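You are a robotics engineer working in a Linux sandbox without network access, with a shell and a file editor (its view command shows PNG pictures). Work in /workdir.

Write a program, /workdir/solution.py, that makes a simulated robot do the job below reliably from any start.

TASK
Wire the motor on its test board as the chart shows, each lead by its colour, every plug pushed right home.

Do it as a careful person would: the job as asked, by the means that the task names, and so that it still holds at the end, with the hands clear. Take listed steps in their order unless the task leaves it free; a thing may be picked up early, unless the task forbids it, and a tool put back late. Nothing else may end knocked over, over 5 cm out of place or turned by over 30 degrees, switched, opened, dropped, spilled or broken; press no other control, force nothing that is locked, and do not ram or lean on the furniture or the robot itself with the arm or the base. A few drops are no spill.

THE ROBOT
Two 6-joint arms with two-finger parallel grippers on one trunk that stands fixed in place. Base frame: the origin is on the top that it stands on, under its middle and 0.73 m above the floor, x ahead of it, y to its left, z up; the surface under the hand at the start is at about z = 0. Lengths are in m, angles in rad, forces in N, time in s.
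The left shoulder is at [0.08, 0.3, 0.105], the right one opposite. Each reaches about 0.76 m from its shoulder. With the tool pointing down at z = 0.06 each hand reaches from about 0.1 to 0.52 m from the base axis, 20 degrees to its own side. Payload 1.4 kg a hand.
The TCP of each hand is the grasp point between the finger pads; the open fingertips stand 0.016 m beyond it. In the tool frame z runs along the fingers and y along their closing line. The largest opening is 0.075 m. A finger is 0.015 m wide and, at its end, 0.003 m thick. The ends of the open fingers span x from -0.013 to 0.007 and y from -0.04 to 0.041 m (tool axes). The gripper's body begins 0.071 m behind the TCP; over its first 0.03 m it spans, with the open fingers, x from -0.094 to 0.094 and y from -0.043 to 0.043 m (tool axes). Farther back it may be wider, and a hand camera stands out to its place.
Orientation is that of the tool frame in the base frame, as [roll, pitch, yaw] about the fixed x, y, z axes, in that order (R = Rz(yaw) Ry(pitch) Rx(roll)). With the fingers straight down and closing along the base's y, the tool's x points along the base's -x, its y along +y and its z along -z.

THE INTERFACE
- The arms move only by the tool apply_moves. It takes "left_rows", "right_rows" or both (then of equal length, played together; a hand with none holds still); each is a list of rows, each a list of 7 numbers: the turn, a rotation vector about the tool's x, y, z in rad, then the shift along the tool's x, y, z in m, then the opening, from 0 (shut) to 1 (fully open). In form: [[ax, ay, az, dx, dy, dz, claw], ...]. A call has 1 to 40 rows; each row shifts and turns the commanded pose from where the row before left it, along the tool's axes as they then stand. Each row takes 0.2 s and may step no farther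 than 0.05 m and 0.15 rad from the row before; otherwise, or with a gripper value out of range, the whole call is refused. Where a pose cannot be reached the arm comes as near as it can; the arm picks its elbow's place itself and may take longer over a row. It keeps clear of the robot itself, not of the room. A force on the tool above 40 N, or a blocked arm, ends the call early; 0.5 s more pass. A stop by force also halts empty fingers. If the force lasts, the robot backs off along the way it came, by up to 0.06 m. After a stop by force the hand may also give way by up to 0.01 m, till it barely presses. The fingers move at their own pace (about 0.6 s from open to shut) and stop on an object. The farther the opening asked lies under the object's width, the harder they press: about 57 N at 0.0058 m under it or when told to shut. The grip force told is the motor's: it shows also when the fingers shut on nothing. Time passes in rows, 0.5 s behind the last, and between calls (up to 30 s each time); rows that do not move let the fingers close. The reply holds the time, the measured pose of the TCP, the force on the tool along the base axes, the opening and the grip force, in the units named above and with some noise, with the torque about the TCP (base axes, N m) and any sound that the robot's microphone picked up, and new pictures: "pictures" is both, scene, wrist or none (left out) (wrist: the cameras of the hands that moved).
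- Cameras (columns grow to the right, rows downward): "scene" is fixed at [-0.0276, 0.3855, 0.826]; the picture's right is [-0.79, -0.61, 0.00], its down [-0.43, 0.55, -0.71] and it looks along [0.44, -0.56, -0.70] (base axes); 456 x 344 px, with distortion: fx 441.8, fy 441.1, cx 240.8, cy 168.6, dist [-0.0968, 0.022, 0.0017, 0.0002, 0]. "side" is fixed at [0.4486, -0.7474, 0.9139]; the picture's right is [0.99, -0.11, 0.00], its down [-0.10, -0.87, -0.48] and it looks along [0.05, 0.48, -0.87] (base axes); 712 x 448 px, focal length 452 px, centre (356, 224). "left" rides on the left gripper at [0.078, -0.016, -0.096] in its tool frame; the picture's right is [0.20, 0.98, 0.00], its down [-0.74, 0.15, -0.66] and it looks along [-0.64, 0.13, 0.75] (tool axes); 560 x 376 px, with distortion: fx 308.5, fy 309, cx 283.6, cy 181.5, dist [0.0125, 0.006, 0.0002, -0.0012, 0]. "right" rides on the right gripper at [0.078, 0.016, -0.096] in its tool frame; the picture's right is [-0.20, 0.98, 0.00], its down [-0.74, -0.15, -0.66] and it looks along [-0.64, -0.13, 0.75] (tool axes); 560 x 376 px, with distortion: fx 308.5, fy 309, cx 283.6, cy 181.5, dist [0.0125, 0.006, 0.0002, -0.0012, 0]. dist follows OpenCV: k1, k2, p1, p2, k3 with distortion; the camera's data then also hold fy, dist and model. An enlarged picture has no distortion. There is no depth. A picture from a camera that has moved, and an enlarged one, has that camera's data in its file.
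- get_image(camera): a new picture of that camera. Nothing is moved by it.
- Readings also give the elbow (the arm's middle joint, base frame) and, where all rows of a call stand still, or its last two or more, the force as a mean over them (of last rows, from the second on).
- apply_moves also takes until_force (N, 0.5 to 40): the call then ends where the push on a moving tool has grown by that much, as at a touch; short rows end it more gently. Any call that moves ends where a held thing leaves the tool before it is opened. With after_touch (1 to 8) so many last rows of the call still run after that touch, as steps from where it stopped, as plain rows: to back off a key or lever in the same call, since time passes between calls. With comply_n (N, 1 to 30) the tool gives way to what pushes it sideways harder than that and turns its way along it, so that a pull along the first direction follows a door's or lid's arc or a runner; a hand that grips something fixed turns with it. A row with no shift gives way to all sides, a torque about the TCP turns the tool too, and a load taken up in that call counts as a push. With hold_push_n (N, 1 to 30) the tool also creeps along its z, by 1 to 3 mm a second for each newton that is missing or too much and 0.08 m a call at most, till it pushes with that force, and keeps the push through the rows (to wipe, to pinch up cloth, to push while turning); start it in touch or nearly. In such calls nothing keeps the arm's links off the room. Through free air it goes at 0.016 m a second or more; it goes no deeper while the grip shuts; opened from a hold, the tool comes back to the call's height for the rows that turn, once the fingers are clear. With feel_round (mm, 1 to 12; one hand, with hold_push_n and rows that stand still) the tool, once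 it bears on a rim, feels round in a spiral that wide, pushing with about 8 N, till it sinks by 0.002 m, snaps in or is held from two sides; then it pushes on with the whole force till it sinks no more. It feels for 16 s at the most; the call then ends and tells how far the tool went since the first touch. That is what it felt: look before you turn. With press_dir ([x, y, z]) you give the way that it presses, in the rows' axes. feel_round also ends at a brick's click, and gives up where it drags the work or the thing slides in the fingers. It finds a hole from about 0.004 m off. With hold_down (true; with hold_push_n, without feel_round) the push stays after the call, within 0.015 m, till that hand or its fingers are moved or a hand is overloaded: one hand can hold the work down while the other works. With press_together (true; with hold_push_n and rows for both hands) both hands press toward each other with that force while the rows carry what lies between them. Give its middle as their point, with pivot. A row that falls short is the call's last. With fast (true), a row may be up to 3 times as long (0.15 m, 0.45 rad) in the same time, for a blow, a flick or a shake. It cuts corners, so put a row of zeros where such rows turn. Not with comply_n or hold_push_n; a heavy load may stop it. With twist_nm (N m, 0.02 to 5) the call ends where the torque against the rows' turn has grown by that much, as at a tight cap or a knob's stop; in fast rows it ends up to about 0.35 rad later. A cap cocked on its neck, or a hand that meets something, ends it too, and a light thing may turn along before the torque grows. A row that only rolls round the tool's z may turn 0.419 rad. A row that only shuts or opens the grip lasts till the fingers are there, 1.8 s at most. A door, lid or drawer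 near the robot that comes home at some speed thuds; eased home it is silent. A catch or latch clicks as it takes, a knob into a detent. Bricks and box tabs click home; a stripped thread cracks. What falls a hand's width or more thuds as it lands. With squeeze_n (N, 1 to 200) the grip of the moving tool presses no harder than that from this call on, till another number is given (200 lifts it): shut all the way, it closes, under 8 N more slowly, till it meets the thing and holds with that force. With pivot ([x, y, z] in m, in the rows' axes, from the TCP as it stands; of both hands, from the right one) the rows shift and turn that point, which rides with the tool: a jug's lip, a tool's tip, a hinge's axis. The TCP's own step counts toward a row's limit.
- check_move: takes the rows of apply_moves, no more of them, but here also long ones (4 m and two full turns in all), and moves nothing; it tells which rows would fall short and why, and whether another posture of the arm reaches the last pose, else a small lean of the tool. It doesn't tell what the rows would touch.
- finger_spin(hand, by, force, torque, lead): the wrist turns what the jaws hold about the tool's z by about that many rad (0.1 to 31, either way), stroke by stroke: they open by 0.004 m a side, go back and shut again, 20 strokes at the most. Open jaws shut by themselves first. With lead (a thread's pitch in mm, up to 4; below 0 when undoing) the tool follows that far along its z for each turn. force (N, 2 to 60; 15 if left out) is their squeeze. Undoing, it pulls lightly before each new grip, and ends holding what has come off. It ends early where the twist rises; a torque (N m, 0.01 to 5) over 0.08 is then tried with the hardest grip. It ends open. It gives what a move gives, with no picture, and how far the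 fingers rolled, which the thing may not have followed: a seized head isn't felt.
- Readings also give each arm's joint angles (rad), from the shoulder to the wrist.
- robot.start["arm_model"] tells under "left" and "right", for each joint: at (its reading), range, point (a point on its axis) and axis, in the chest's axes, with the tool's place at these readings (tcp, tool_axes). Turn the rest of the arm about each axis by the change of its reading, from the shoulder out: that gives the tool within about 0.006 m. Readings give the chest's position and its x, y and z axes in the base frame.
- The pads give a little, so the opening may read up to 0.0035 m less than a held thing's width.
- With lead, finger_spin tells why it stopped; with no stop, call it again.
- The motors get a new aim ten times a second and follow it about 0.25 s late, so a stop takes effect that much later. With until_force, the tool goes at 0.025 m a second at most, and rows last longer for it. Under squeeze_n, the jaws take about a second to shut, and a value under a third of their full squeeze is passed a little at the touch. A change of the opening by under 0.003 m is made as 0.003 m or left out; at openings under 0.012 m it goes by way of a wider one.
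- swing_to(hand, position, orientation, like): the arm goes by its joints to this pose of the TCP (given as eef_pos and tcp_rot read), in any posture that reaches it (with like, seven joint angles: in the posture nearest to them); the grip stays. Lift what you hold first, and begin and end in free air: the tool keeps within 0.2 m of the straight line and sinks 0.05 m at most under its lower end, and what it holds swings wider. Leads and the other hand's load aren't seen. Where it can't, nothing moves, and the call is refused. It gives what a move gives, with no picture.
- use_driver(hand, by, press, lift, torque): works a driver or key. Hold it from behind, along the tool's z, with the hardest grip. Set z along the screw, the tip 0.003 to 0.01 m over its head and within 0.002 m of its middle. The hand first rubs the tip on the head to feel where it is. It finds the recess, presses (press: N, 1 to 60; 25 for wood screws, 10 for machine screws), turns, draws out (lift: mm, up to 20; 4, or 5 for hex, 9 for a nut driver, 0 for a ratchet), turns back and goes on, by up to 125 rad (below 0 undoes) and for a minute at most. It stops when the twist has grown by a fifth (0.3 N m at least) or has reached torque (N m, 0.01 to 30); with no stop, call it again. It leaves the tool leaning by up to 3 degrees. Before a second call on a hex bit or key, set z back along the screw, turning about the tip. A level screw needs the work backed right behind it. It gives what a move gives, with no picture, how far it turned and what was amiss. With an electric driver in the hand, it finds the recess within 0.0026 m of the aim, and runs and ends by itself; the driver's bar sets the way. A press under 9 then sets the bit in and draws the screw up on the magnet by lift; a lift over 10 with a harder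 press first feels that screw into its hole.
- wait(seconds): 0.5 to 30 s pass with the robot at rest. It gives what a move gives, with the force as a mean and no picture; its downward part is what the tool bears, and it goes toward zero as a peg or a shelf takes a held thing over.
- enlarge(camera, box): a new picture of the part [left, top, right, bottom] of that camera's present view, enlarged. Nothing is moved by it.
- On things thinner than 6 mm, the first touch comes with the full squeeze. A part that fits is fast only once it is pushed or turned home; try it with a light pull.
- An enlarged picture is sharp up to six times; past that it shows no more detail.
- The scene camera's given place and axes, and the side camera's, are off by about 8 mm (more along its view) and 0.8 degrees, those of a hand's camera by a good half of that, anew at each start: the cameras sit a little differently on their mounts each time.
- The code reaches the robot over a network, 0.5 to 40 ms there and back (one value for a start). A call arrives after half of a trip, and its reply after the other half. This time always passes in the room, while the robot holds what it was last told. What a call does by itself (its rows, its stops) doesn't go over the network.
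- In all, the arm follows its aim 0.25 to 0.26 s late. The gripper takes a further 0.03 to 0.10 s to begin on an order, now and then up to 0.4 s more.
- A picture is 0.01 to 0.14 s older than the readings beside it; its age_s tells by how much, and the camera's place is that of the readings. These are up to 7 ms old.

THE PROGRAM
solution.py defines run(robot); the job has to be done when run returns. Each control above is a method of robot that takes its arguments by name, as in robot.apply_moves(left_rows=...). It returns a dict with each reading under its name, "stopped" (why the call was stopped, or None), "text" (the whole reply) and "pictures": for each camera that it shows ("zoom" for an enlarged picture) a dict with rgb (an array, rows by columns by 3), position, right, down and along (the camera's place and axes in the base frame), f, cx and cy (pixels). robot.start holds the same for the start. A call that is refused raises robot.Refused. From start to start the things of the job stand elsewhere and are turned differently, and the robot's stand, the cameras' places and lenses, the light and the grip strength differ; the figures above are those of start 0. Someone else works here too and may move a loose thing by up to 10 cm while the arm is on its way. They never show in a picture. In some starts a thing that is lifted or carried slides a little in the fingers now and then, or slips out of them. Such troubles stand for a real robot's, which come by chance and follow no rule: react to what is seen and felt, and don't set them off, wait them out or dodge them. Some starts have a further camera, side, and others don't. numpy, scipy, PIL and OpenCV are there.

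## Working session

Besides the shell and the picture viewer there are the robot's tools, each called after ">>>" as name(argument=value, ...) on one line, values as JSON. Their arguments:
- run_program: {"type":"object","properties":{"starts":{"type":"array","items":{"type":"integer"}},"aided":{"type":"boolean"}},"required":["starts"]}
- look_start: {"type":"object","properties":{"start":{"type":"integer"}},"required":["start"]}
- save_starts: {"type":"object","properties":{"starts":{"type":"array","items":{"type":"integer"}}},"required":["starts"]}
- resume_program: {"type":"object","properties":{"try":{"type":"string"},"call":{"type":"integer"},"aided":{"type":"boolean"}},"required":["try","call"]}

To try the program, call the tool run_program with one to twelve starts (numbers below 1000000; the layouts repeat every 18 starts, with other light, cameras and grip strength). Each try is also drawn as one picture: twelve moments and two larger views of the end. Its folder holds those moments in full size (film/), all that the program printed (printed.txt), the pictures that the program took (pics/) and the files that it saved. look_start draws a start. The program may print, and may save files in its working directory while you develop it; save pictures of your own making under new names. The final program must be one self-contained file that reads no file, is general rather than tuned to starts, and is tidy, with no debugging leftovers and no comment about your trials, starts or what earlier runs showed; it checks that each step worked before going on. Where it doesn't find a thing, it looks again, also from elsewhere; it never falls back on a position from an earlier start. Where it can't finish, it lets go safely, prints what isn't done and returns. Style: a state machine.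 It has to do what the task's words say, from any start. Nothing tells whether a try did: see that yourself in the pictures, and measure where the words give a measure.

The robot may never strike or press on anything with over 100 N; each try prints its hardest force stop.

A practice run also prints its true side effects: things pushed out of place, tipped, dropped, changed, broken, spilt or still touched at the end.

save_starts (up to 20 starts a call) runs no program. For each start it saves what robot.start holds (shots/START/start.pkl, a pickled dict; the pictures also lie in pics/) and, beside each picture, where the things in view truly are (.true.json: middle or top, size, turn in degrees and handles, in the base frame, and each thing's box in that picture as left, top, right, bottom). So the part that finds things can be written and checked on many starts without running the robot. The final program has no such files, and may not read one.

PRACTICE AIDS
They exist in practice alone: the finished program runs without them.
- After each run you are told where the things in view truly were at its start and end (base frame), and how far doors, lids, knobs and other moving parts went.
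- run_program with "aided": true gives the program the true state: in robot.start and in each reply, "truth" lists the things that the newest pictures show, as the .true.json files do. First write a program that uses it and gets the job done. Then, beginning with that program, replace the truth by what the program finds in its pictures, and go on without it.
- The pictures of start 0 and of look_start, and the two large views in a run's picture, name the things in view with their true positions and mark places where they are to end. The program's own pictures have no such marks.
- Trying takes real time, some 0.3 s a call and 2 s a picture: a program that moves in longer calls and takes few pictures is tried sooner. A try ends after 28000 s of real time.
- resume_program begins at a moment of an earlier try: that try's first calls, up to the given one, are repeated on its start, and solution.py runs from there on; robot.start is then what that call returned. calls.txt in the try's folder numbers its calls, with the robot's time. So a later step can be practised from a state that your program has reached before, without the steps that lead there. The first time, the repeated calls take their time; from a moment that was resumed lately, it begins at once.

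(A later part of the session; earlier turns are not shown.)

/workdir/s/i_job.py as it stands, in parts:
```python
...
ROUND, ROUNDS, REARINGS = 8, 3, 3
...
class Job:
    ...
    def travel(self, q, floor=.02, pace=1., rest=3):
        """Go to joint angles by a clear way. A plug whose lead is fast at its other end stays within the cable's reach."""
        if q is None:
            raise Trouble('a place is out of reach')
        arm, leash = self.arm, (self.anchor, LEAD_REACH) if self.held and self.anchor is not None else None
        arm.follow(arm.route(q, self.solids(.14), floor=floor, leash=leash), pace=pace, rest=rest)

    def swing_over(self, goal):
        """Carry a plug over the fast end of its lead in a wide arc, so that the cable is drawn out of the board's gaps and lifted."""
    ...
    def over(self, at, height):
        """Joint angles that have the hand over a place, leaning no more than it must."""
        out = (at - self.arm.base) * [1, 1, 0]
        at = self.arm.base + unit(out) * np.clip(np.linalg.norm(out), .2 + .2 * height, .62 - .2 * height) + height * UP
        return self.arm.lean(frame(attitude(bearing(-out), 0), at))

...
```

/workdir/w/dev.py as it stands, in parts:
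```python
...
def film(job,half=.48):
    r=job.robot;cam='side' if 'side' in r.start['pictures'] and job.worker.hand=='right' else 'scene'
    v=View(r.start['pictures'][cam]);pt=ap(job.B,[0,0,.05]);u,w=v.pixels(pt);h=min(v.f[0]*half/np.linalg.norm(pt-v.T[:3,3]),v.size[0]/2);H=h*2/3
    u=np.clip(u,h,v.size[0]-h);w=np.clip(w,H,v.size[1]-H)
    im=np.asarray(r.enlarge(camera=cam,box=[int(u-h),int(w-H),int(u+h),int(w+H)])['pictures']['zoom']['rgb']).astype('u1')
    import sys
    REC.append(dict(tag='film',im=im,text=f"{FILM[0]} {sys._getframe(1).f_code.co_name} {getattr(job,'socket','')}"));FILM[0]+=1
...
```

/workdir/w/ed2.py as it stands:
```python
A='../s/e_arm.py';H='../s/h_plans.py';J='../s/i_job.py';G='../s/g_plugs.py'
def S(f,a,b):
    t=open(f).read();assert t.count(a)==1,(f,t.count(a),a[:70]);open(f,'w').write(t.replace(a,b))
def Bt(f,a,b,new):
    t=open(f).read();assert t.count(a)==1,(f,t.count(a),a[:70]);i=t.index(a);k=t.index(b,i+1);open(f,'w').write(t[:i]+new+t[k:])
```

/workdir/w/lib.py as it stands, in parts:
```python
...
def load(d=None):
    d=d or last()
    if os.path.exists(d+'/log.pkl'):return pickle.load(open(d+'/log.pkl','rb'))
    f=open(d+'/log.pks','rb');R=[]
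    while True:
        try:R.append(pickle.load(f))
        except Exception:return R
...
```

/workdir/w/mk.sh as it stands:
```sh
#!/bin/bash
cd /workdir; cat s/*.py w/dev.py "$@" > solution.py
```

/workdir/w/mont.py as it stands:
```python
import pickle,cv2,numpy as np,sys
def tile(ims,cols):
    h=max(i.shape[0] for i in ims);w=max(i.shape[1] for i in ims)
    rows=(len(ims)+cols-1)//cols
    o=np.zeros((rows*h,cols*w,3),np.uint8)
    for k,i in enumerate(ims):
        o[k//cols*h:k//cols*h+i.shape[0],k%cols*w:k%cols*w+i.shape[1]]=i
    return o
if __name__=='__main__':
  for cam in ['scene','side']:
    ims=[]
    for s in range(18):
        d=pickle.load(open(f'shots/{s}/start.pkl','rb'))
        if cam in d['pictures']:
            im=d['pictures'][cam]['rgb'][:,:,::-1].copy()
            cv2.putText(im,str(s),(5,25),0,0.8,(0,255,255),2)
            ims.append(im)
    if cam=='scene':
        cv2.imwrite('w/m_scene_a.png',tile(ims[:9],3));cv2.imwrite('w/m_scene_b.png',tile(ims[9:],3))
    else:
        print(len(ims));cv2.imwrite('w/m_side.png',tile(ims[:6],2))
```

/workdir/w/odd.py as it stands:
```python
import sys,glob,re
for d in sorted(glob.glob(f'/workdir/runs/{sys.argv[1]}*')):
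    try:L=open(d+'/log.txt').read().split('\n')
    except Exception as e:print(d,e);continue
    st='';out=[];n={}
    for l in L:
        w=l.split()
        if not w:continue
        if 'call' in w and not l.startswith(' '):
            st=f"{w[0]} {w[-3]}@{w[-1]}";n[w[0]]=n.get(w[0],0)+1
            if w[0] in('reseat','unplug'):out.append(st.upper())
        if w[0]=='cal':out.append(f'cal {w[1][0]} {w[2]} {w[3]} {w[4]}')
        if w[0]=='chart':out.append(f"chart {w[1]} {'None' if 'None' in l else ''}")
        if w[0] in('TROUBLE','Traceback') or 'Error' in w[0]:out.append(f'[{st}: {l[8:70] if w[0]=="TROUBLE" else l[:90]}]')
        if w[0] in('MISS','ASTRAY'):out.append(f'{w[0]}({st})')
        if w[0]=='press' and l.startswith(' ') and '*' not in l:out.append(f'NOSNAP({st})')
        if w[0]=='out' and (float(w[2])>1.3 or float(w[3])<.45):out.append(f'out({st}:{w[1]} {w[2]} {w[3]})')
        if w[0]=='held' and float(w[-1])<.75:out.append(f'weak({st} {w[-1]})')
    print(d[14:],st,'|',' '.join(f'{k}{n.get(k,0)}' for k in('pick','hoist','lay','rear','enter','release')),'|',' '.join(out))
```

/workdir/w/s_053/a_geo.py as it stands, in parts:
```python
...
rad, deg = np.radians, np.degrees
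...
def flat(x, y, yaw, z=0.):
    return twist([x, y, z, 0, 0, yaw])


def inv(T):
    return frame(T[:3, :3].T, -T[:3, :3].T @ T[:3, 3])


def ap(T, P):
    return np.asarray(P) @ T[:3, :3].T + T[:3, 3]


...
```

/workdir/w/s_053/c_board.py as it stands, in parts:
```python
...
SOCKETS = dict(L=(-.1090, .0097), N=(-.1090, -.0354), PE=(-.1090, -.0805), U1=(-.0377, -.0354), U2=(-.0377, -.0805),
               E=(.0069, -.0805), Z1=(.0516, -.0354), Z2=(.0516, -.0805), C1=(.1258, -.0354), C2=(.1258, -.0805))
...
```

View /workdir/w/a.png

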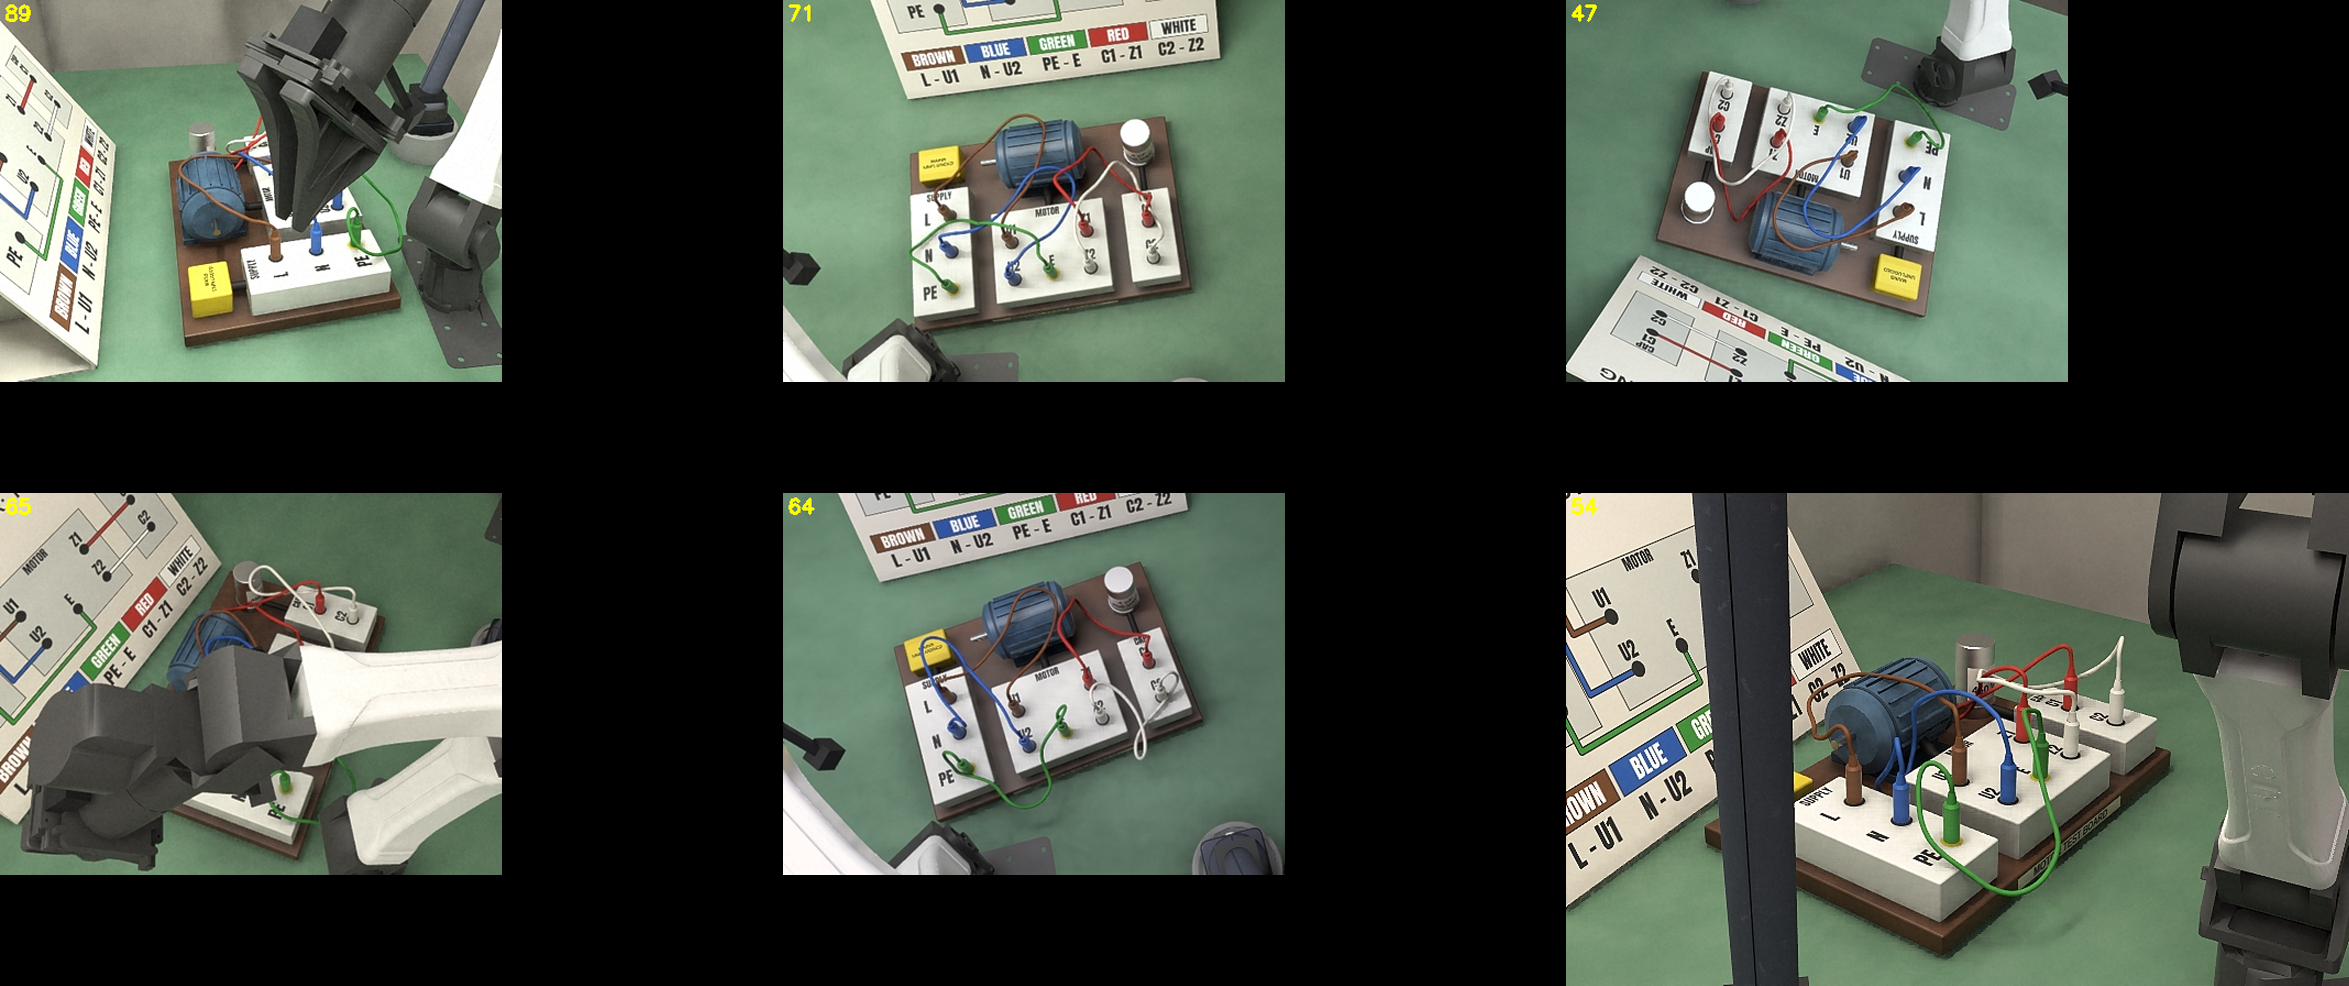

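```bash
cd /workdir/w; python3 - <<'E'
exec(open('/workdir/w/lib.py').read())
L=pickle.load(open('layouts.pkl','rb'));print(type(L),list(L)[:3] if not isinstance(L,list) else L[0])
for d in sorted(glob.glob('/workdir/runs/053*'))+sorted(glob.glob('/workdir/runs/049*')):
    try:
        t=open(d+'/log.txt').read()
    except: continue
    import re
    m=re.search(r'cal (\w+).*\] \[ *(\S+) +(\S+) *\] (\S+)',t)
    B=flat(float(m[2]),float(m[3]),rad(float(m[4])))
    s=int(d.split('start')[1]);base=np.array([.06,.3 if m[1]=='left' else -.3,0]);b=ap(inv(B),base)
    print(s,s%18,m[1],b[:2].round(3),{k:round(float(np.linalg.norm(b[:2]-SOCKETS[k])),3) for k in ('PE','U2','E','C2')})
E
```

```text
<class 'dict'> [0, 1, 2]
40 4 left [-0.121 -0.225] {'PE': 0.145, 'U2': 0.167, 'E': 0.193, 'C2': 0.286}
47 11 left [-0.144 -0.203] {'PE': 0.127, 'U2': 0.162, 'E': 0.194, 'C2': 0.296}
54 0 right [-0.096 -0.314] {'PE': 0.233, 'U2': 0.24, 'E': 0.255, 'C2': 0.321}
64 10 left [-0.154 -0.183] {'PE': 0.112, 'U2': 0.155, 'E': 0.191, 'C2': 0.298}
65 11 left [-0.143 -0.203] {'PE': 0.128, 'U2': 0.162, 'E': 0.194, 'C2': 0.296}
71 17 left [-0.156 -0.194] {'PE': 0.123, 'U2': 0.164, 'E': 0.198, 'C2': 0.303}
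82 10 left [-0.154 -0.184] {'PE': 0.113, 'U2': 0.156, 'E': 0.191, 'C2': 0.299}
89 17 left [-0.155 -0.194] {'PE': 0.122, 'U2': 0.163, 'E': 0.198, 'C2': 0.303}
21 3 right [-0.09  -0.311] {'PE': 0.231, 'U2': 0.236, 'E': 0.25, 'C2': 0.316}
22 4 left [-0.121 -0.226] {'PE': 0.146, 'U2': 0.168, 'E': 0.194, 'C2': 0.286}
23 5 right [-0.075 -0.313] {'PE': 0.235, 'U2': 0.236, 'E': 0.247, 'C2': 0.307}
25 7 right [-0.053 -0.293] {'PE': 0.22, 'U2': 0.213, 'E': 0.221, 'C2': 0.277}
26 8 left [-0.213 -0.196] {'PE': 0.155, 'U2': 0.209, 'E': 0.248, 'C2': 0.357}
27 9 left [-0.19  -0.252] {'PE': 0.19, 'U2': 0.229, 'E': 0.261, 'C2': 0.359}
29 11 left [-0.144 -0.203] {'PE': 0.127, 'U2': 0.162, 'E': 0.194, 'C2': 0.296}
31 13 left [-0.162 -0.241] {'PE': 0.169, 'U2': 0.203, 'E': 0.233, 'C2': 0.33}
34 16 left [-0.17  -0.234] {'PE': 0.165, 'U2': 0.203, 'E': 0.234, 'C2': 0.333}
36 0 right [-0.095 -0.314] {'PE': 0.234, 'U2': 0.24, 'E': 0.255, 'C2': 0.321}
46 10 left [-0.154 -0.183] {'PE': 0.112, 'U2': 0.155, 'E': 0.191, 'C2': 0.298}
53 17 left [-0.156 -0.194] {'PE': 0.123, 'U2': 0.164, 'E': 0.199, 'C2': 0.304}
```

```bash
cd /workdir/w; cat > e.py <<'E'
from ed2 import *
S(J,"    def come_over(self, T):",'''    def drape(self, hole):
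        """Come to a socket near the arm's base from the motor's side, so that the lead's loop falls that way and not against the arm."""
        if self.anchor is not None and np.linalg.norm((hole - self.arm.base)[:2]) < .16:
            self.travel(self.over((hole + self.anchor) / 2 + .12 * self.B[:3, 1], .22), pace=.5)
            film(self)  #D

    def come_over(self, T):''')
S(J,"            self.swing_over(hole)\n","            self.swing_over(hole)\n            self.drape(hole)\n")
S(J,"ROUND, ROUNDS, REARINGS = 8, 3, 3","ROUND, ROUNDS, REARINGS, PATIENCE = 8, 3, 3, 50")
S(J,"self.setbacks, self.socket, self.proud, self.shaken = 0, None, set(), False","self.troubles, self.setbacks, self.socket, self.proud, self.shaken = 0, 0, None, set(), False")
S(J,'''        self.setbacks += 1
        if state == self.finish:''','''        self.troubles, self.setbacks = self.troubles + 1, self.setbacks + 1
        if state == self.finish:''')
S(J,'''            return self.drop
''','''            return self.drop
        if self.troubles > PATIENCE:
            return self.finish
''')
E
python3 e.py; cat o.py; cd ..; bash w/mk.sh w/o.py; python3 -c "import solution"; rm -f log.txt log.pks; rm -rf w/s_054; cp -r s w/s_054; df -h /workdir | tail -1; du -sh runs
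```

```text
STOP=25;LIMIT=2600
/dev/vda        252G   19G   63G  24% /
17G	runs
```

>>> run_program(starts=[40,100,83,107,44,19,38,30,42])

```text
start 40: the program ran to its end; ended at 1503 s after 1435 calls; force stops 0; side effects: none; picture: runs/054_start40/film.png
truly, at the start (base frame, m): brown lead middle [0.416, -0.293, 0.004]; brown plug middle [0.368, -0.187, 0.006], turned 11.0 degrees; brown plug middle [0.429, -0.175, 0.006], turned 6.0 degrees; blue lead middle [0.18, -0.202, 0.002]; blue plug middle [0.13, -0.1, 0.006], turned 21.0 degrees; blue plug middle [0.149, -0.092, 0.006], turned 24.0 degrees; green lead middle [0.472, -0.211, 0.002]; green plug middle [0.464, -0.097, 0.006], turned 0.0 degrees; green plug middle [0.5, -0.1, 0.006], turned -3.0 degrees; red lead middle [0.383, -0.216, 0.002]; red plug middle [0.351, -0.103, 0.006], turned -177.0 degrees; red plug middle [0.387, -0.104, 0.006], turned 167.0 degrees; white lead middle [0.221, -0.187, 0.004]; white plug middle [0.242, -0.072, 0.006], turned -17.0 degrees; white plug middle [0.263, -0.084, 0.006], turned -11.0 degrees; wiring chart middle [0.528, 0.176, 0.133], turned -92.0 degrees
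truly, at the end (base frame, m): brown lead middle [0.337, 0.209, 0.087]; brown plug middle [0.253, 0.203, 0.061], turned -162.0 degrees; brown plug middle [0.302, 0.271, 0.061], turned -178.0 degrees; blue lead middle [0.274, 0.186, 0.104]; blue plug middle [0.208, 0.205, 0.061], turned 81.0 degrees; blue plug middle [0.257, 0.274, 0.061], turned 113.0 degrees; green lead middle [0.266, 0.219, 0.101]; green plug middle [0.205, 0.161, 0.062], turned 161.0 degrees; green plug middle [0.212, 0.276, 0.061], turned -96.0 degrees; red lead middle [0.296, 0.077, 0.073]; red plug middle [0.243, 0.04, 0.061], turned 129.0 degrees; red plug middle [0.248, 0.114, 0.061], turned 118.0 degrees; white lead middle [0.255, 0.065, 0.084]; white plug middle [0.198, 0.043, 0.061], turned 111.0 degrees; white plug middle [0.203, 0.116, 0.061], turned 28.0 degrees; motor test board middle [0.285, 0.164, 0.048], turned -93.0 degrees

start 100: the program ran to its end; ended at 1830 s after 1720 calls; force stops 0; side effects: none; picture: runs/054_start100/film.png
truly, at the start (base frame, m): brown lead middle [0.428, -0.277, 0.002]; brown plug middle [0.394, -0.168, 0.006], turned 14.0 degrees; brown plug middle [0.43, -0.163, 0.006], turned 10.0 degrees; blue lead middle [0.139, -0.177, 0.002]; blue plug middle [0.124, -0.063, 0.006], turned 1.0 degrees; blue plug middle [0.16, -0.064, 0.006], turned 1.0 degrees; green lead middle [0.502, -0.275, 0.002]; green plug middle [0.495, -0.16, 0.006], turned 0.0 degrees; green plug middle [0.531, -0.164, 0.006], turned -4.0 degrees; red lead middle [0.33, -0.227, 0.002]; red plug middle [0.314, -0.114, 0.006], turned 71.0 degrees; red plug middle [0.35, -0.114, 0.006], turned 174.0 degrees; white lead middle [0.226, -0.206, 0.002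]; white plug middle [0.224, -0.091, 0.006], turned -2.0 degrees; white plug middle [0.26, -0.096, 0.006], turned -6.0 degrees; motor test board middle [0.273, 0.171, 0.048], turned -83.0 degrees
truly, at the end (base frame, m): brown lead middle [0.292, 0.2, 0.095]; brown plug middle [0.234, 0.204, 0.061], turned -171.0 degrees; brown plug middle [0.27, 0.279, 0.061], turned 16.0 degrees; blue lead middle [0.265, 0.242, 0.084]; blue plug middle [0.226, 0.274, 0.061], turned 157.0 degrees; blue plug middle [0.19, 0.198, 0.061], turned -143.0 degrees; green lead middle [0.227, 0.233, 0.098]; green plug middle [0.195, 0.154, 0.061], turned 164.0 degrees; green plug middle [0.181, 0.269, 0.061], turned -128.0 degrees; red lead middle [0.296, 0.09, 0.077]; red plug middle [0.254, 0.042, 0.061], turned 141.0 degrees; red plug middle [0.245, 0.115, 0.061], turned 97.0 degrees; white lead middle [0.265, 0.071, 0.08]; white plug middle [0.209, 0.036, 0.061], turned 168.0 degrees; white plug middle [0.2, 0.11, 0.061], turned -4.0 degrees; motor test board middle [0.273, 0.171, 0.048], turned -83.0 degrees

start 83: the program ran to its end; ended at 1620 s after 1532 calls; force stops 0; side effects: none; picture: runs/054_start83/film.png
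truly, at the start (base frame, m): brown lead middle [0.416, -0.27, 0.002]; brown plug middle [0.389, -0.158, 0.006], turned 10.0 degrees; brown plug middle [0.425, -0.156, 0.006], turned 6.0 degrees; blue lead middle [0.233, -0.16, 0.002]; blue plug middle [0.213, -0.048, 0.006], turned 5.0 degrees; blue plug middle [0.248, -0.045, 0.006], turned 5.0 degrees; green lead middle [0.564, -0.196, 0.002]; green plug middle [0.507, -0.096, 0.006], turned 26.0 degrees; green plug middle [0.541, -0.084, 0.006], turned 22.0 degrees; red lead middle [0.344, -0.164, 0.004]; red plug middle [0.375, -0.052, 0.006], turned -29.0 degrees; red plug middle [0.407, -0.07, 0.006], turned -30.0 degrees; white lead middle [0.32, -0.272, 0.002]; white plug middle [0.261, -0.174, 0.006], turned 26.0 degrees; white plug middle [0.294, -0.16, 0.006], turned 23.0 degrees; wiring chart middle [0.526, 0.219, 0.133], turned -93.0 degrees
truly, at the end (base frame, m): brown lead middle [0.289, 0.191, 0.097]; brown plug middle [0.227, 0.21, 0.061], turned 98.0 degrees; brown plug middle [0.264, 0.285, 0.061], turned 98.0 degrees; blue lead middle [0.201, 0.291, 0.074]; blue plug middle [0.22, 0.281, 0.061], turned 102.0 degrees; blue plug middle [0.182, 0.206, 0.062], turned -140.0 degrees; green lead middle [0.24, 0.229, 0.103]; green plug middle [0.175, 0.276, 0.061], turned -92.0 degrees; green plug middle [0.187, 0.161, 0.061], turned -178.0 degrees; red lead middle [0.298, 0.09, 0.078]; red plug middle [0.244, 0.048, 0.061], turned 134.0 degrees; red plug middle [0.236, 0.122, 0.061], turned 119.0 degrees; white lead middle [0.26, 0.073, 0.099]; white plug middle [0.191, 0.117, 0.061], turned -159.0 degrees; white plug middle [0.199, 0.043, 0.061], turned 114.0 degrees; motor test board middle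 [0.266, 0.177, 0.048], turned -84.0 degrees

start 107: the program ran to its end; ended at 2538 s after 2335 calls; force stops 1, the hardest at 40 N; side effects: none; picture: runs/054_start107/film.png
truly, at the start (base frame, m): brown lead middle [0.392, -0.247, 0.004]; brown plug middle [0.398, -0.132, 0.006], turned -9.0 degrees; brown plug middle [0.433, -0.141, 0.006], turned -11.0 degrees; blue lead middle [0.135, -0.175, 0.002]; blue plug middle [0.126, -0.061, 0.006], turned -2.0 degrees; blue plug middle [0.162, -0.064, 0.006], turned -2.0 degrees; green lead middle [0.46, -0.228, 0.002]; green plug middle [0.472, -0.113, 0.006], turned 160.0 degrees; green plug middle [0.506, -0.124, 0.006], turned -9.0 degrees; red lead middle [0.388, -0.175, 0.002]; red plug middle [0.374, -0.067, 0.006], turned 171.0 degrees; red plug middle [0.409, -0.058, 0.006], turned 17.0 degrees; white lead middle [0.221, -0.197, 0.002]; white plug middle [0.22, -0.082, 0.006], turned -3.0 degrees; white plug middle [0.256, -0.088, 0.006], turned -7.0 degrees; wiring chart middle [0.549, 0.158, 0.133], turned -85.0 degrees
truly, at the end (base frame, m): brown lead middle [0.282, 0.221, 0.073]; brown plug middle [0.206, 0.163, 0.061], turned -171.0 degrees; brown plug middle [0.231, 0.243, 0.061], turned -152.0 degrees; blue lead middle [0.222, 0.153, 0.09]; blue plug middle [0.188, 0.232, 0.061], turned 29.0 degrees; blue plug middle [0.162, 0.152, 0.061], turned 33.0 degrees; green lead middle [0.203, 0.212, 0.074]; green plug middle [0.125, 0.303, 0.006], turned -90.0 degrees; green plug middle [0.174, 0.109, 0.061], turned -71.0 degrees; red lead middle [0.293, 0.053, 0.072]; red plug middle [0.248, 0.006, 0.061], turned 154.0 degrees; red plug middle [0.229, 0.077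, 0.061], turned 156.0 degrees; white lead middle [0.251, 0.034, 0.082]; white plug middle [0.204, -0.006, 0.061], turned 123.0 degrees; white plug middle [0.185, 0.066, 0.061], turned 50.0 degrees; motor test board middle [0.249, 0.136, 0.048], turned -75.0 degrees

start 44: the program ran to its end; ended at 1585 s after 1482 calls; force stops 0; side effects: none; picture: runs/054_start44/film.png
truly, at the start (base frame, m): brown lead middle [0.452, -0.305, 0.003]; brown plug middle [0.439, -0.189, 0.006], turned 178.0 degrees; brown plug middle [0.473, -0.193, 0.006], turned 177.0 degrees; blue lead middle [0.253, -0.224, 0.002]; blue plug middle [0.209, -0.118, 0.006], turned 16.0 degrees; blue plug middle [0.244, -0.11, 0.006], turned 16.0 degrees; green lead middle [0.498, -0.299, 0.003]; green plug middle [0.546, -0.195, 0.006], turned 149.0 degrees; green plug middle [0.569, -0.21, 0.006], turned 148.0 degrees; red lead middle [0.396, -0.266, 0.002]; red plug middle [0.371, -0.154, 0.006], turned 24.0 degrees; red plug middle [0.407, -0.152, 0.006], turned 179.0 degrees; white lead middle [0.317, -0.288, 0.002]; white plug middle [0.301, -0.174, 0.006], turned 5.0 degrees; white plug middle [0.337, -0.175, 0.006], turned 1.0 degrees; motor test board middle [0.302, 0.118, 0.048], turned -81.0 degrees
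truly, at the end (base frame, m): brown lead middle [0.342, 0.152, 0.097]; brown plug middle [0.262, 0.149, 0.061], turned 157.0 degrees; brown plug middle [0.295, 0.226, 0.061], turned 121.0 degrees; blue lead middle [0.284, 0.142, 0.087]; blue plug middle [0.25, 0.219, 0.061], turned 33.0 degrees; blue plug middle [0.217, 0.141, 0.061], turned 82.0 degrees; green lead middle [0.269, 0.161, 0.1]; green plug middle [0.206, 0.211, 0.061], turned -54.0 degrees; green plug middle [0.225, 0.098, 0.061], turned 64.0 degrees; red lead middle [0.333, 0.038, 0.077]; red plug middle [0.289, -0.012, 0.061], turned 135.0 degrees; red plug middle [0.276, 0.061, 0.061], turned 103.0 degrees; white lead middle [0.295, 0.023, 0.085]; white plug middle [0.244, -0.019, 0.061], turned 120.0 degrees; white plug middle [0.232, 0.053, 0.061], turned -103.0 degrees; motor test board middle [0.302, 0.118, 0.048], turned -81.0 degrees

start 19: the program ran to its end; ended at 1503 s after 1430 calls; force stops 0; side effects: none; picture: runs/054_start19/film.png
truly, at the start (base frame, m): brown lead middle [0.427, -0.263, 0.002]; brown plug middle [0.396, -0.152, 0.006], turned 12.0 degrees; brown plug middle [0.432, -0.148, 0.006], turned 8.0 degrees; blue lead middle [0.162, -0.236, 0.002]; blue plug middle [0.108, -0.134, 0.006], turned 21.0 degrees; blue plug middle [0.142, -0.123, 0.006], turned 21.0 degrees; green lead middle [0.484, -0.232, 0.002]; green plug middle [0.468, -0.118, 0.006], turned 5.0 degrees; green plug middle [0.504, -0.119, 0.006], turned 1.0 degrees; red lead middle [0.308, -0.181, 0.003]; red plug middle [0.319, -0.073, 0.006], turned 160.0 degrees; red plug middle [0.351, -0.07, 0.006], turned 162.0 degrees; white lead middle [0.265, -0.186,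 0.003]; white plug middle [0.201, -0.089, 0.006], turned -153.0 degrees; white plug middle [0.234, -0.077, 0.006], turned -158.0 degrees; motor test board middle [0.282, 0.168, 0.048], turned -87.0 degrees
truly, at the end (base frame, m): brown lead middle [0.303, 0.242, 0.086]; brown plug middle [0.245, 0.203, 0.061], turned 91.0 degrees; brown plug middle [0.285, 0.277, 0.061], turned 41.0 degrees; blue lead middle [0.276, 0.254, 0.084]; blue plug middle [0.24, 0.274, 0.061], turned 169.0 degrees; blue plug middle [0.2, 0.201, 0.061], turned -147.0 degrees; green lead middle [0.249, 0.225, 0.092]; green plug middle [0.202, 0.156, 0.061], turned 161.0 degrees; green plug middle [0.196, 0.272, 0.061], turned -98.0 degrees; red lead middle [0.296, 0.09, 0.08]; red plug middle [0.254, 0.04, 0.061], turned 131.0 degrees; red plug middle [0.25, 0.114, 0.061], turned 118.0 degrees; white lead middle [0.208, 0.061, 0.071]; white plug middle [0.209, 0.038, 0.061], turned -66.0 degrees; white plug middle [0.204, 0.112, 0.061], turned -127.0 degrees; motor test board middle [0.282, 0.168, 0.048], turned -87.0 degrees

start 38: the program ran to its end; ended at 1754 s after 1669 calls; force stops 0; side effects: none; picture: runs/054_start38/film.png
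truly, at the start (base frame, m): brown lead middle [0.399, -0.294, 0.002]; brown plug middle [0.405, -0.181, 0.006], turned -6.0 degrees; brown plug middle [0.418, -0.183, 0.006], turned 173.0 degrees; blue lead middle [0.151, -0.247, 0.002]; blue plug middle [0.144, -0.132, 0.006], turned -3.0 degrees; blue plug middle [0.18, -0.135, 0.006], turned -3.0 degrees; green lead middle [0.482, -0.227, 0.002]; green plug middle [0.485, -0.115, 0.006], turned 164.0 degrees; green plug middle [0.52, -0.116, 0.006], turned 165.0 degrees; red lead middle [0.381, -0.189, 0.004]; red plug middle [0.371, -0.085, 0.006], turned 11.0 degrees; red plug middle [0.406, -0.076, 0.006], turned -162.0 degrees; white lead middle [0.34, -0.169, 0.002]; white plug middle [0.279, -0.072, 0.006], turned 29.0 degrees; white plug middle [0.312, -0.058, 0.006], turned 26.0 degrees; wiring chart middle [0.539, 0.192, 0.133], turned -90.0 degrees
truly, at the end (base frame, m): brown lead middle [0.311, 0.208, 0.092]; brown plug middle [0.229, 0.197, 0.061], turned -154.0 degrees; brown plug middle [0.264, 0.273, 0.061], turned -138.0 degrees; blue lead middle [0.268, 0.241, 0.086]; blue plug middle [0.219, 0.267, 0.061], turned -133.0 degrees; blue plug middle [0.185, 0.19, 0.061], turned -163.0 degrees; green lead middle [0.237, 0.231, 0.092]; green plug middle [0.191, 0.146, 0.061], turned 161.0 degrees; green plug middle [0.175, 0.261, 0.061], turned 25.0 degrees; red lead middle [0.288, 0.079, 0.077]; red plug middle [0.252, 0.035, 0.061], turned 141.0 degrees; red plug middle [0.241, 0.108, 0.061], turned 117.0 degrees; white lead middle [0.261, 0.058, 0.079]; white plug middle [0.207, 0.029, 0.061], turned 112.0 degrees; white plug middle [0.197, 0.102, 0.061], turned -1.0 degrees; motor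 test board middle [0.269, 0.165, 0.048], turned -82.0 degrees

start 30: the program ran to its end; ended at 1382 s after 1332 calls; force stops 0; side effects: none; picture: runs/054_start30/film.png
truly, at the start (base frame, m): brown lead middle [0.376, -0.208, 0.003]; brown plug middle [0.357, -0.094, 0.006], turned 179.0 degrees; brown plug middle [0.393, -0.096, 0.006], turned -179.0 degrees; blue lead middle [0.274, -0.248, 0.004]; blue plug middle [0.193, -0.166, 0.006], turned -170.0 degrees; blue plug middle [0.223, -0.145, 0.006], turned -146.0 degrees; green lead middle [0.554, -0.283, 0.002]; green plug middle [0.586, -0.173, 0.006], turned -19.0 degrees; green plug middle [0.618, -0.188, 0.006], turned -23.0 degrees; red lead middle [0.422, -0.297, 0.002]; red plug middle [0.363, -0.198, 0.006], turned 18.0 degrees; red plug middle [0.411, -0.182, 0.006], turned -168.0 degrees; white lead middle [0.256, -0.279, 0.004]; white plug middle [0.276, -0.166, 0.006], turned 146.0 degrees; white plug middle [0.311, -0.178, 0.006], turned 160.0 degrees; motor test board middle [0.341, 0.121, 0.048], turned -92.0 degrees
truly, at the end (base frame, m): brown lead middle [0.38, 0.19, 0.074]; brown plug middle [0.308, 0.16, 0.061], turned 176.0 degrees; brown plug middle [0.356, 0.229, 0.061], turned 6.0 degrees; blue lead middle [0.343, 0.205, 0.069]; blue plug middle [0.311, 0.23, 0.061], turned -174.0 degrees; blue plug middle [0.263, 0.161, 0.061], turned -179.0 degrees; green lead middle [0.25, 0.206, 0.084]; green plug middle [0.261, 0.117, 0.061], turned 160.0 degrees; green plug middle [0.266, 0.232, 0.061], turned -22.0 degrees; red lead middle [0.363, 0.032, 0.072]; red plug middle [0.304, 0.071, 0.061], turned -135.0 degrees; red plug middle [0.301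, -0.003, 0.061], turned -137.0 degrees; white lead middle [0.287, -0.003, 0.101]; white plug middle [0.259, 0.072, 0.061], turned 50.0 degrees; white plug middle [0.256, -0.001, 0.061], turned 107.0 degrees; motor test board middle [0.341, 0.121, 0.048], turned -92.0 degrees

start 42: the program ran to its end; ended at 1550 s after 1434 calls; force stops 0; side effects: none; picture: runs/054_start42/film.png
truly, at the start (base frame, m): brown lead middle [0.401, -0.594, 0.004]; brown plug middle [0.386, -0.48, 0.006], turned 178.0 degrees; brown plug middle [0.423, -0.48, 0.006], turned 179.0 degrees; blue lead middle [0.083, -0.504, 0.002]; blue plug middle [0.143, -0.406, 0.006], turned -20.0 degrees; green lead middle [0.552, -0.508, 0.002]; green plug middle [0.538, -0.394, 0.006], turned 4.0 degrees; green plug middle [0.574, -0.396, 0.006], turned 0.0 degrees; red lead middle [0.425, -0.519, 0.002]; red plug middle [0.396, -0.41, 0.006], turned 171.0 degrees; red plug middle [0.431, -0.403, 0.006], turned 167.0 degrees; white lead middle [0.274, -0.554, 0.002]; white plug middle [0.235, -0.446, 0.006], turned 17.0 degrees; white plug middle [0.27, -0.44, 0.006], turned 13.0 degrees; wiring chart middle [0.563, -0.101, 0.133], turned -88.0 degrees
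truly, at the end (base frame, m): brown lead middle [0.277, -0.054, 0.074]; brown plug middle [0.297, -0.072, 0.061], turned -122.0 degrees; brown plug middle [0.249, -0.141, 0.061], turned 97.0 degrees; blue lead middle [0.285, -0.129, 0.111]; blue plug middle [0.252, -0.07, 0.061], turned -117.0 degrees; green lead middle [0.192, -0.093, 0.089]; green plug middle [0.207, -0.069, 0.061], turned -148.0 degrees; green plug middle [0.203, -0.184, 0.061], turned 19.0 degrees; red lead middle [0.282, -0.301, 0.065]; red plug middle [0.247, -0.23, 0.061], turned -176.0 degrees; red plug middle [0.244, -0.304, 0.061], turned 93.0 degrees; white lead middle [0.252, -0.279, 0.081]; white plug middle [0.199, -0.303, 0.061], turned 133.0 degrees; white plug middle [0.202, -0.229, 0.061], turned -94.0 degrees; motor test board middle [0.283, -0.179, 0.048], turned -92.0 degrees
```

```bash
cd /workdir/w; python3 odd.py 054 | cut -c1-220; cat ../runs/054_start107/printed.txt
```

```text
054_start100 finish None@1714 | pick18 hoist5 lay6 rear18 enter14 release11 | cal l 8 0.86 True chart 0.84  [rear L@281: a move was stopped: stopped in row 5 (left hand): the held thi] [pick L@314: the grip missed the pl
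054_start107 finish None@2329 | pick23 hoist9 lay8 rear21 enter19 release14 | cal l 9 0.87 True chart 0.84  [rear N@435: a move was stopped: stopped in row 5 (left hand): the held thi] ASTRAY(pick N@501) ASTRAY(pick N@50
054_start19 finish None@1424 | pick15 hoist5 lay5 rear16 enter12 release10 | cal l 8 0.65 True chart 0.86  NOSNAP(press U1@171) MISS(enter Z2@1355)
054_start30 finish None@1326 | pick13 hoist5 lay3 rear13 enter10 release10 | cal l 8 0.89 True chart 0.84  cal r 8 0.69 True out(inspect None@1316:Z1 0.6 0.0)
054_start38 finish None@1664 | pick16 hoist5 lay5 rear15 enter13 release11 | cal l 9 0.62 True chart 0.83  [approach N@460: the plug is not where it was] [approach N@473: the plug is not where it was] cal r 19 2.82 True 
054_start40 finish None@1429 | pick15 hoist5 lay4 rear15 enter12 release10 | cal l 8 0.81 True chart 0.8  [rear L@207: a move was stopped: stopped in row 11 (left hand): the held th] NOSNAP(press PE@789) NOSNAP(press PE@
054_start42 finish None@1429 | pick15 hoist7 lay3 rear21 enter10 release10 | cal r 8 0.94 True chart 0.81  [rear C2@525: a move was stopped: stopped in row 4 (right hand): the held th] ASTRAY(pick N@935) ASTRAY(pick N@93
054_start44 finish None@1476 | pick15 hoist5 lay5 rear15 enter11 release10 | cal l 8 0.98 True chart 0.88  NOSNAP(press U2@428) cal r 10 0.8 True weak(hover Z2@1401 0.73) out(release Z2@1445:Z2 0.3 0.4) out(inspect None@
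054_start83 finish None@1527 | pick14 hoist5 lay3 rear15 enter13 release11 | cal l 9 0.82 True chart 0.81  MISS(enter L@314) [rear N@545: a move was stopped: stopped in row 4 (left hand): the held thi] NOSNAP(press PE@10
```

```bash
cd /workdir/w; python3 odd.py 054 | fold -w 250; cat g2.py
```

```text
054_start100 finish None@1714 | pick18 hoist5 lay6 rear18 enter14 release11 | cal l 8 0.86 True chart 0.84  [rear L@281: a move was stopped: stopped in row 5 (left hand): the held thi] [pick L@314: the grip missed the plug] weak(hover PE@981 0.71) NO
SNAP(press PE@1026) ASTRAY(pick Z1@1226) NOSNAP(press C2@1468) MISS(enter Z2@1643) out(inspect None@1704:Z1 0.4 0.36)
054_start107 finish None@2329 | pick23 hoist9 lay8 rear21 enter19 release14 | cal l 9 0.87 True chart 0.84  [rear N@435: a move was stopped: stopped in row 5 (left hand): the held thi] ASTRAY(pick N@501) ASTRAY(pick N@501) [pick N@501: the fingers do
 not get down to the plug] ASTRAY(pick N@530) ASTRAY(pick N@530) [pick N@530: the fingers do not get down to the plug] UNPLUG N@548 ASTRAY(press U2@623) ASTRAY(press U2@623) ASTRAY(press U2@623) ASTRAY(press U2@623) NOSNAP(press U2@623) NOSNAP(press 
U2@689) [pick N@770: a move was stopped: stopped in row 1 (left hand): the force on] [plan N@792: the blue plug is out of reach] MISS(enter PE@1137) [plan N@1615: the blue plug is out of reach] [plan N@1619: the blue plug is out of reach] [plan N@162
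3: the blue plug is out of reach] UNPLUG N@1624 ASTRAY(press U2@1698) ASTRAY(press U2@1698) ASTRAY(press U2@1698) ASTRAY(press U2@1698) NOSNAP(press U2@1698) [aim U2@1741: the sockets are not seen] [rear N@1966: a move was stopped: stopped in row 4 (
left hand): the arm was ] ASTRAY(lay N@1972) ASTRAY(lay N@1972) out(inspect N@2110:PE 0.6 0.0) out(inspect None@2117:PE 0.6 0.0) out(inspect None@2117:U2 0.7 0.44) out(inspect None@2120:PE 0.5 0.0) out(inspect None@2123:E 10.8 0.0) out(inspect None@2
123:Z2 -0.1 0.42) out(inspect None@2128:E -2.5 0.0) [plan E@2143: the green plug is out of reach] [approach E@2150: the plug is not where it was] ASTRAY(pick E@2166) ASTRAY(pick E@2166) ASTRAY(pick E@2166) NOSNAP(press E@2244)
054_start19 finish None@1424 | pick15 hoist5 lay5 rear16 enter12 release10 | cal l 8 0.65 True chart 0.86  NOSNAP(press U1@171) MISS(enter Z2@1355)
054_start30 finish None@1326 | pick13 hoist5 lay3 rear13 enter10 release10 | cal l 8 0.89 True chart 0.84  cal r 8 0.69 True out(inspect None@1316:Z1 0.6 0.0)
054_start38 finish None@1664 | pick16 hoist5 lay5 rear15 enter13 release11 | cal l 9 0.62 True chart 0.83  [approach N@460: the plug is not where it was] [approach N@473: the plug is not where it was] cal r 19 2.82 True [approach E@691: a place is ou
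t of reach] NOSNAP(press Z2@910) MISS(enter PE@1059) [pick Z2@1530: the fingers do not get down to the plug]
054_start40 finish None@1429 | pick15 hoist5 lay4 rear15 enter12 release10 | cal l 8 0.81 True chart 0.8  [rear L@207: a move was stopped: stopped in row 11 (left hand): the held th] NOSNAP(press PE@789) NOSNAP(press PE@848) ASTRAY(pick Z2@1293) out(
inspect Z2@1402:L 0.5 0.43) out(inspect Z2@1402:U1 0.8 0.42)
054_start42 finish None@1429 | pick15 hoist7 lay3 rear21 enter10 release10 | cal r 8 0.94 True chart 0.81  [rear C2@525: a move was stopped: stopped in row 4 (right hand): the held th] ASTRAY(pick N@935) ASTRAY(pick N@935) ASTRAY(pick N@935) ASTRAY(p
ick N@935) ASTRAY(pick N@935) ASTRAY(pick N@935) ASTRAY(pick N@935) ASTRAY(pick N@935) ASTRAY(pick N@935) ASTRAY(pick N@935) [pick N@935: the fingers do not get down to the plug]
054_start44 finish None@1476 | pick15 hoist5 lay5 rear15 enter11 release10 | cal l 8 0.98 True chart 0.88  NOSNAP(press U2@428) cal r 10 0.8 True weak(hover Z2@1401 0.73) out(release Z2@1445:Z2 0.3 0.4) out(inspect None@1466:Z1 -2.4 0.25)
054_start83 finish None@1527 | pick14 hoist5 lay3 rear15 enter13 release11 | cal l 9 0.82 True chart 0.81  MISS(enter L@314) [rear N@545: a move was stopped: stopped in row 4 (left hand): the held thi] NOSNAP(press PE@1007) out(release Z2@1499:Z2 0.4
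 0.44)
import sys,glob,re
d=sorted(glob.glob(f'/workdir/runs/{sys.argv[1]}*'))[0];rg=list(zip(*[iter(map(int,sys.argv[2:]))]*2));c=0;last=''
for l in open(d+'/log.txt'):
    m=re.search(r' call (\d+)$',l)
    if m:c=int(m.group(1))
    if any(a<=c<=b for a,b in rg) and not re.match(r'  (ASTRAY)|choose|plan ',l):
        l=re.sub(r'(\.\d)\d+(?=[^\n]*\])',r'\1',l) if l.startswith('  lying') or l.startswith('  gap') else l
        l=re.sub(r' +',' ',l.rstrip())[:130]
        if l[:8]!=' why lef' or last[:8]!=l[:8]:print(l)
        last=l
```

```bash
cd /workdir/w; python3 g2.py 054_start107 400 800
```

```text
rear blue N call 405
lay blue N call 405
 laid [-0.27 -0. 0.006] 0
seek blue N call 413
 plan left [-0.285 0.028 0.006] 169 1.97 1 [ 0. 0. -15.] 7
approach blue N call 416
 lying True [ 3.0 -0.3 0. ] 2 1.9 fit [ 0.1 1.3 -1.1] [-0.5 2.6] 0.83
pick blue N call 420
 lying True [-1.1 -0.2 1.1] 1 1.9 fit [ 0.4 1.4 -0.4] [-1.0 1.0] 0.78
 gap 0.0 [ 3.6 4.3 -0.1] 0.138 -7.1
 grip 0.0105 [-1.329 0.252 10.41 ] 77
rear blue N call 435
 hold ('N',) left 29 1.14
 site [ 0.114 -0.107 0.028] 90 [62.745 14. ]
 wall [-0.7 -0.3]
TROUBLE a move was stopped: stopped in row 5 (left hand): the held thing left the tool; the commanded pose is now the measured one
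drop blue N call 456
locate blue N call 460
 located [ 0.645 0.393 -0.32 ] 0.2 8 4 0 8 8 10 10 10 10 10
seek blue N call 463
 plan left [ 0.119 -0.15 0.006] 18 1.97 -1 [ 0. 0. 10.] 46
approach blue N call 466
 lying True [ 2.2 -4.8 -0. ] 1 1.9 fit [-2.1 4.1 3.9] [-0.1 -0.3] 0.81
pick blue N call 470
 lying True [ 3.5 -4.7 -3.9] 0 1.9 fit [-2.4 4.5 3.6] [ 0.3 -0.3] 0.76
 gap 0.0 [ 1.7 -4.6 0.6] 0.149 -7.8
 grip 0.0105 [-7.456 0.908 10.03 ] -80
rear blue N call 485
lay blue N call 485
 laid [ 0.03 -0.21 0.006] 20
seek blue N call 494
 plan left [ 0.027 -0.215 0.006] -58 1.91 1 [ 0. 0. -5.] 0
approach blue N call 497
 lying True [ 0.6 -1.4 -0. ] -1 2.0 fit [-0.6 -0.6 3.5] [1.0 1.8] 0.62
pick blue N call 501
 lying True [ 0.9 0.9 -3.5] -2 1.9 fit [-1.6 -1.6 4.6] [2.0 3.1] 0.64
 why left hand would fall short: row 1 (row 1: the arm would meet the robot's body; short by 0.007 m and 0.017 rad; no clear postu
 gap 0.0 [ 0.3 -1.5 -12.1] 0.192 5.5
TROUBLE the fingers do not get down to the plug
seek blue N call 523
 plan left [ 0.028 -0.214 0.006] -59 1.98 1 [ 0. 0. -5.] 30
approach blue N call 526
 lying True [ 1.5 -0.0 0. ] 1 2.0 fit [-1.7 -1.7 4.7] [0.7 3.1] 0.62
pick blue N call 530
 lying True [ 0.8 1.6 -4.7] -2 2.0 fit [-1.8 -1.9 4.6] [1.8 3.1] 0.64
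 why left hand would fall short: row 1 (row 1: the arm would meet the robot's body; short by 0.007 m and 0.017 rad; no clear postu
 gap 0.0 [ -1.0 -1.2 -11.1] 0.192 4.7
TROUBLE the fingers do not get down to the plug
unplug blue N call 548
 hold ('U2',) left 29 1.15
 board [ 0.001 -0.805 0.61 ] [-0.242 0.3 0.065] 8 10 10 4 6 10 10 10 10 0
 out U2 0.4 0.6
 regripped 0.0105 [-0.3 0.1 0.8 -0.2 0.1 -0.9]
 pull 3 [ 0.3 1. 17.2 0.1 -0.1 -1. ] 0.0105
 pull 5 [ 0.7 1.7 17.2 0.3 -0.1 -0.8] 0.0105
 pull 7 [ 1.1 2.2 16.2 0.8 -0. -0.8] 0.0105
 pull 9 [ 1.3 2.6 14.9 1.1 0.2 -0.8] 0.0105
 pull 11 [ 1.5 3.3 7.8 2. 0.8 -0.6] 0.0105
 pull 13 [-26. 24.3 -23.8 7.9 8.1 -1.7] 0.0105
hoist blue U2 call 578
 spot [-0.3 0.1 0. ]
hover blue U2 call 602
 plugging left 1.47 40
 held [11.068 0.214 40.253] [32.006 -0.331] 0.92
aim blue U2 call 608
 board [ 0.921 -0.908 0.804] [-0.287 0.165 0.204] 8 10 10 6 10 10 10 10 10 0
 aimed 0.5 [-0. 0.1 -2.8 -0.6 -0.5 -0.2]
enter blue U2 call 617
 entry [-1.3 0.2 2.6] [-1.1 -2. 5.9] N [-1.4 -3. 10.7 -1. -0. -0.8]
press blue U2 call 623
 why left hand would fall short: row 1 (row 1: the arm would meet the robot's body; short by 0.005 m and 0.017 rad; another postur
 press 9:11.6/8.3 11.5:11.6/15.8 14:11.5/20.2 16.5:12.1/21.2 18:12.5/22.2 20:11.6/19.5 23:12.0/20.1 26:11.6/20.0 [-1.8 -6.5 11.6 -
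 pull 3 [-1.6 1.6 10.4 0.3 0.1 -1.1] 0.0105
 pull 5 [-0.9 2.2 10.5 0.4 0.1 -1.1] 0.0105
 pull 7 [-0.5 2.6 7.9 0.8 0.2 -1. ] 0.0105
 pull 9 [-17. 12.7 -12.5 3.6 4.8 -1.6] 0.0105
hover blue U2 call 664
 plugging left 1.93 60
 held [11.572 0.382 39.355] [31.483 -0.002] 0.94
aim blue U2 call 670
 board [ 0.411 -2.368 0.669] [-0.606 0.31 -0.19 ] 6 10 10 8 10 10 10 9 0 0
 aimed 0.7 [ 0.4 0.3 -2.5 -0.4 0.1 -0.5]
enter blue U2 call 683
 entry [-0.6 -1.9 3. ] [-0.5 -4. 5. ] N [ 0.2 -4.8 9.9 -1.4 -0.2 -0.2]
press blue U2 call 689
 press 9:10.1/10.6 11.5:10.9/12.8 14:11.7/16.1 16.5:12.2/18.6 18:13.0/19.8 20:14.1/21.9 23:15.4/24.6 26:16.0/29.5 [ 1.1 -7.7 16. -
 pull 3 [-1.1 -0.1 13.1 -0.9 -0.6 0.5] 0.0105
 pull 5 [-0.9 -0.3 13.2 -1. -0.8 0.4] 0.0105
 pull 7 [-1.1 -0. 11.7 -1. -0.8 0.7] 0.0105
 pull 9 [-1.3 0.5 7.3 -0.8 -0.7 1. ] 0.0105
 pull 11 [-19.7 8.5 -11.4 1.4 4.3 0.5] 0.0105
hover blue U2 call 724
 plugging left 2.03 -50
 held [11.792 0.233 38.882] [30.68 -0.151] 1.07
aim blue U2 call 730
 board [0.393 0.311 0.204] [0.114 0.011 0.147] 0 0 0 8 10 8 10 0 5 0
 aimed 0.5 [-0.2 0.1 -2.5 0.5 -0.5 0.1]
enter blue U2 call 735
 entry [-0.3 1.2 1.6] [0.3 1.4 4.3] [ 0.1 -0.3 6.3] N [ 0.3 -0.7 12. -1.4 -1.1 0.5]
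press blue U2 call 743
 press 9:13.0/8.1 11.5:14.0/10.7 14:14.9/15.5 16.5:19.1/16.0* 18:19.6/20.4* [-0.3 -2. 19.6 -2.1 -1.4 0.3]
release blue U2 call 755
 board [-0.273 0.505 0.359] [0.091 0.18 0.061] 0 0 0 8 6 2 10 8 0 9
 out U2 -0.5 0.59
seek blue N call 763
 plan left [-0.191 0.083 0.006] 104 1.81 -1 [ 0. -15. -5.] 125
approach blue N call 766
 lying True [-3.8 -2.9 0. ] 0 2.0 fit [ 1.8 0.0 -2.3] [ 0.9 -1.2] 0.78
pick blue N call 770
 lying True [-1.5 0.6 2.3] -1 2.0 fit [ 1.7 -0.5 -2.2] [ 1.2 -1.3] 0.73
 gap 0.0 [-1.6 -5.3 -7.0] 0.406 -6.8
TROUBLE a move was stopped: stopped in row 1 (left hand): the force on the tool passed its limit at 40 N (the readings are from af
drop blue N call 782
locate blue N call 786
 located [-1.59 -1.062 -0.934] -0.2 8 0 0 8 8 10 10 10 5 10
seek blue N call 789
TROUBLE the blue plug is out of reach
seek green E call 793
 plan left [0.302 0.181 0.006] 157 1.91 1 [ 12. -10. 30.] 69
approach green E call 796
 lying True [-0.6 1.3 -0. ] -1 1.9 fit [ 2.0 -5.9 -4.4] [2.6 0.3] 0.72
pick green E call 800
 lying True [-3.7 10.3 4.4] -4 1.8 fit [ 3.3 -10.0 -5.2] [4.1 0.6] 0.65
 gap 0.0 [ 2.8 -8.1 -6.1 ] 0.031 -5.4
 grip 0.0102 [-3.389 1.983 16.08 ] 123
```

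```bash
cd /workdir/w; python3 f.py 054_start107 film 6 .55 8 30
```

```text
/workdir/runs/054_start107 78
```

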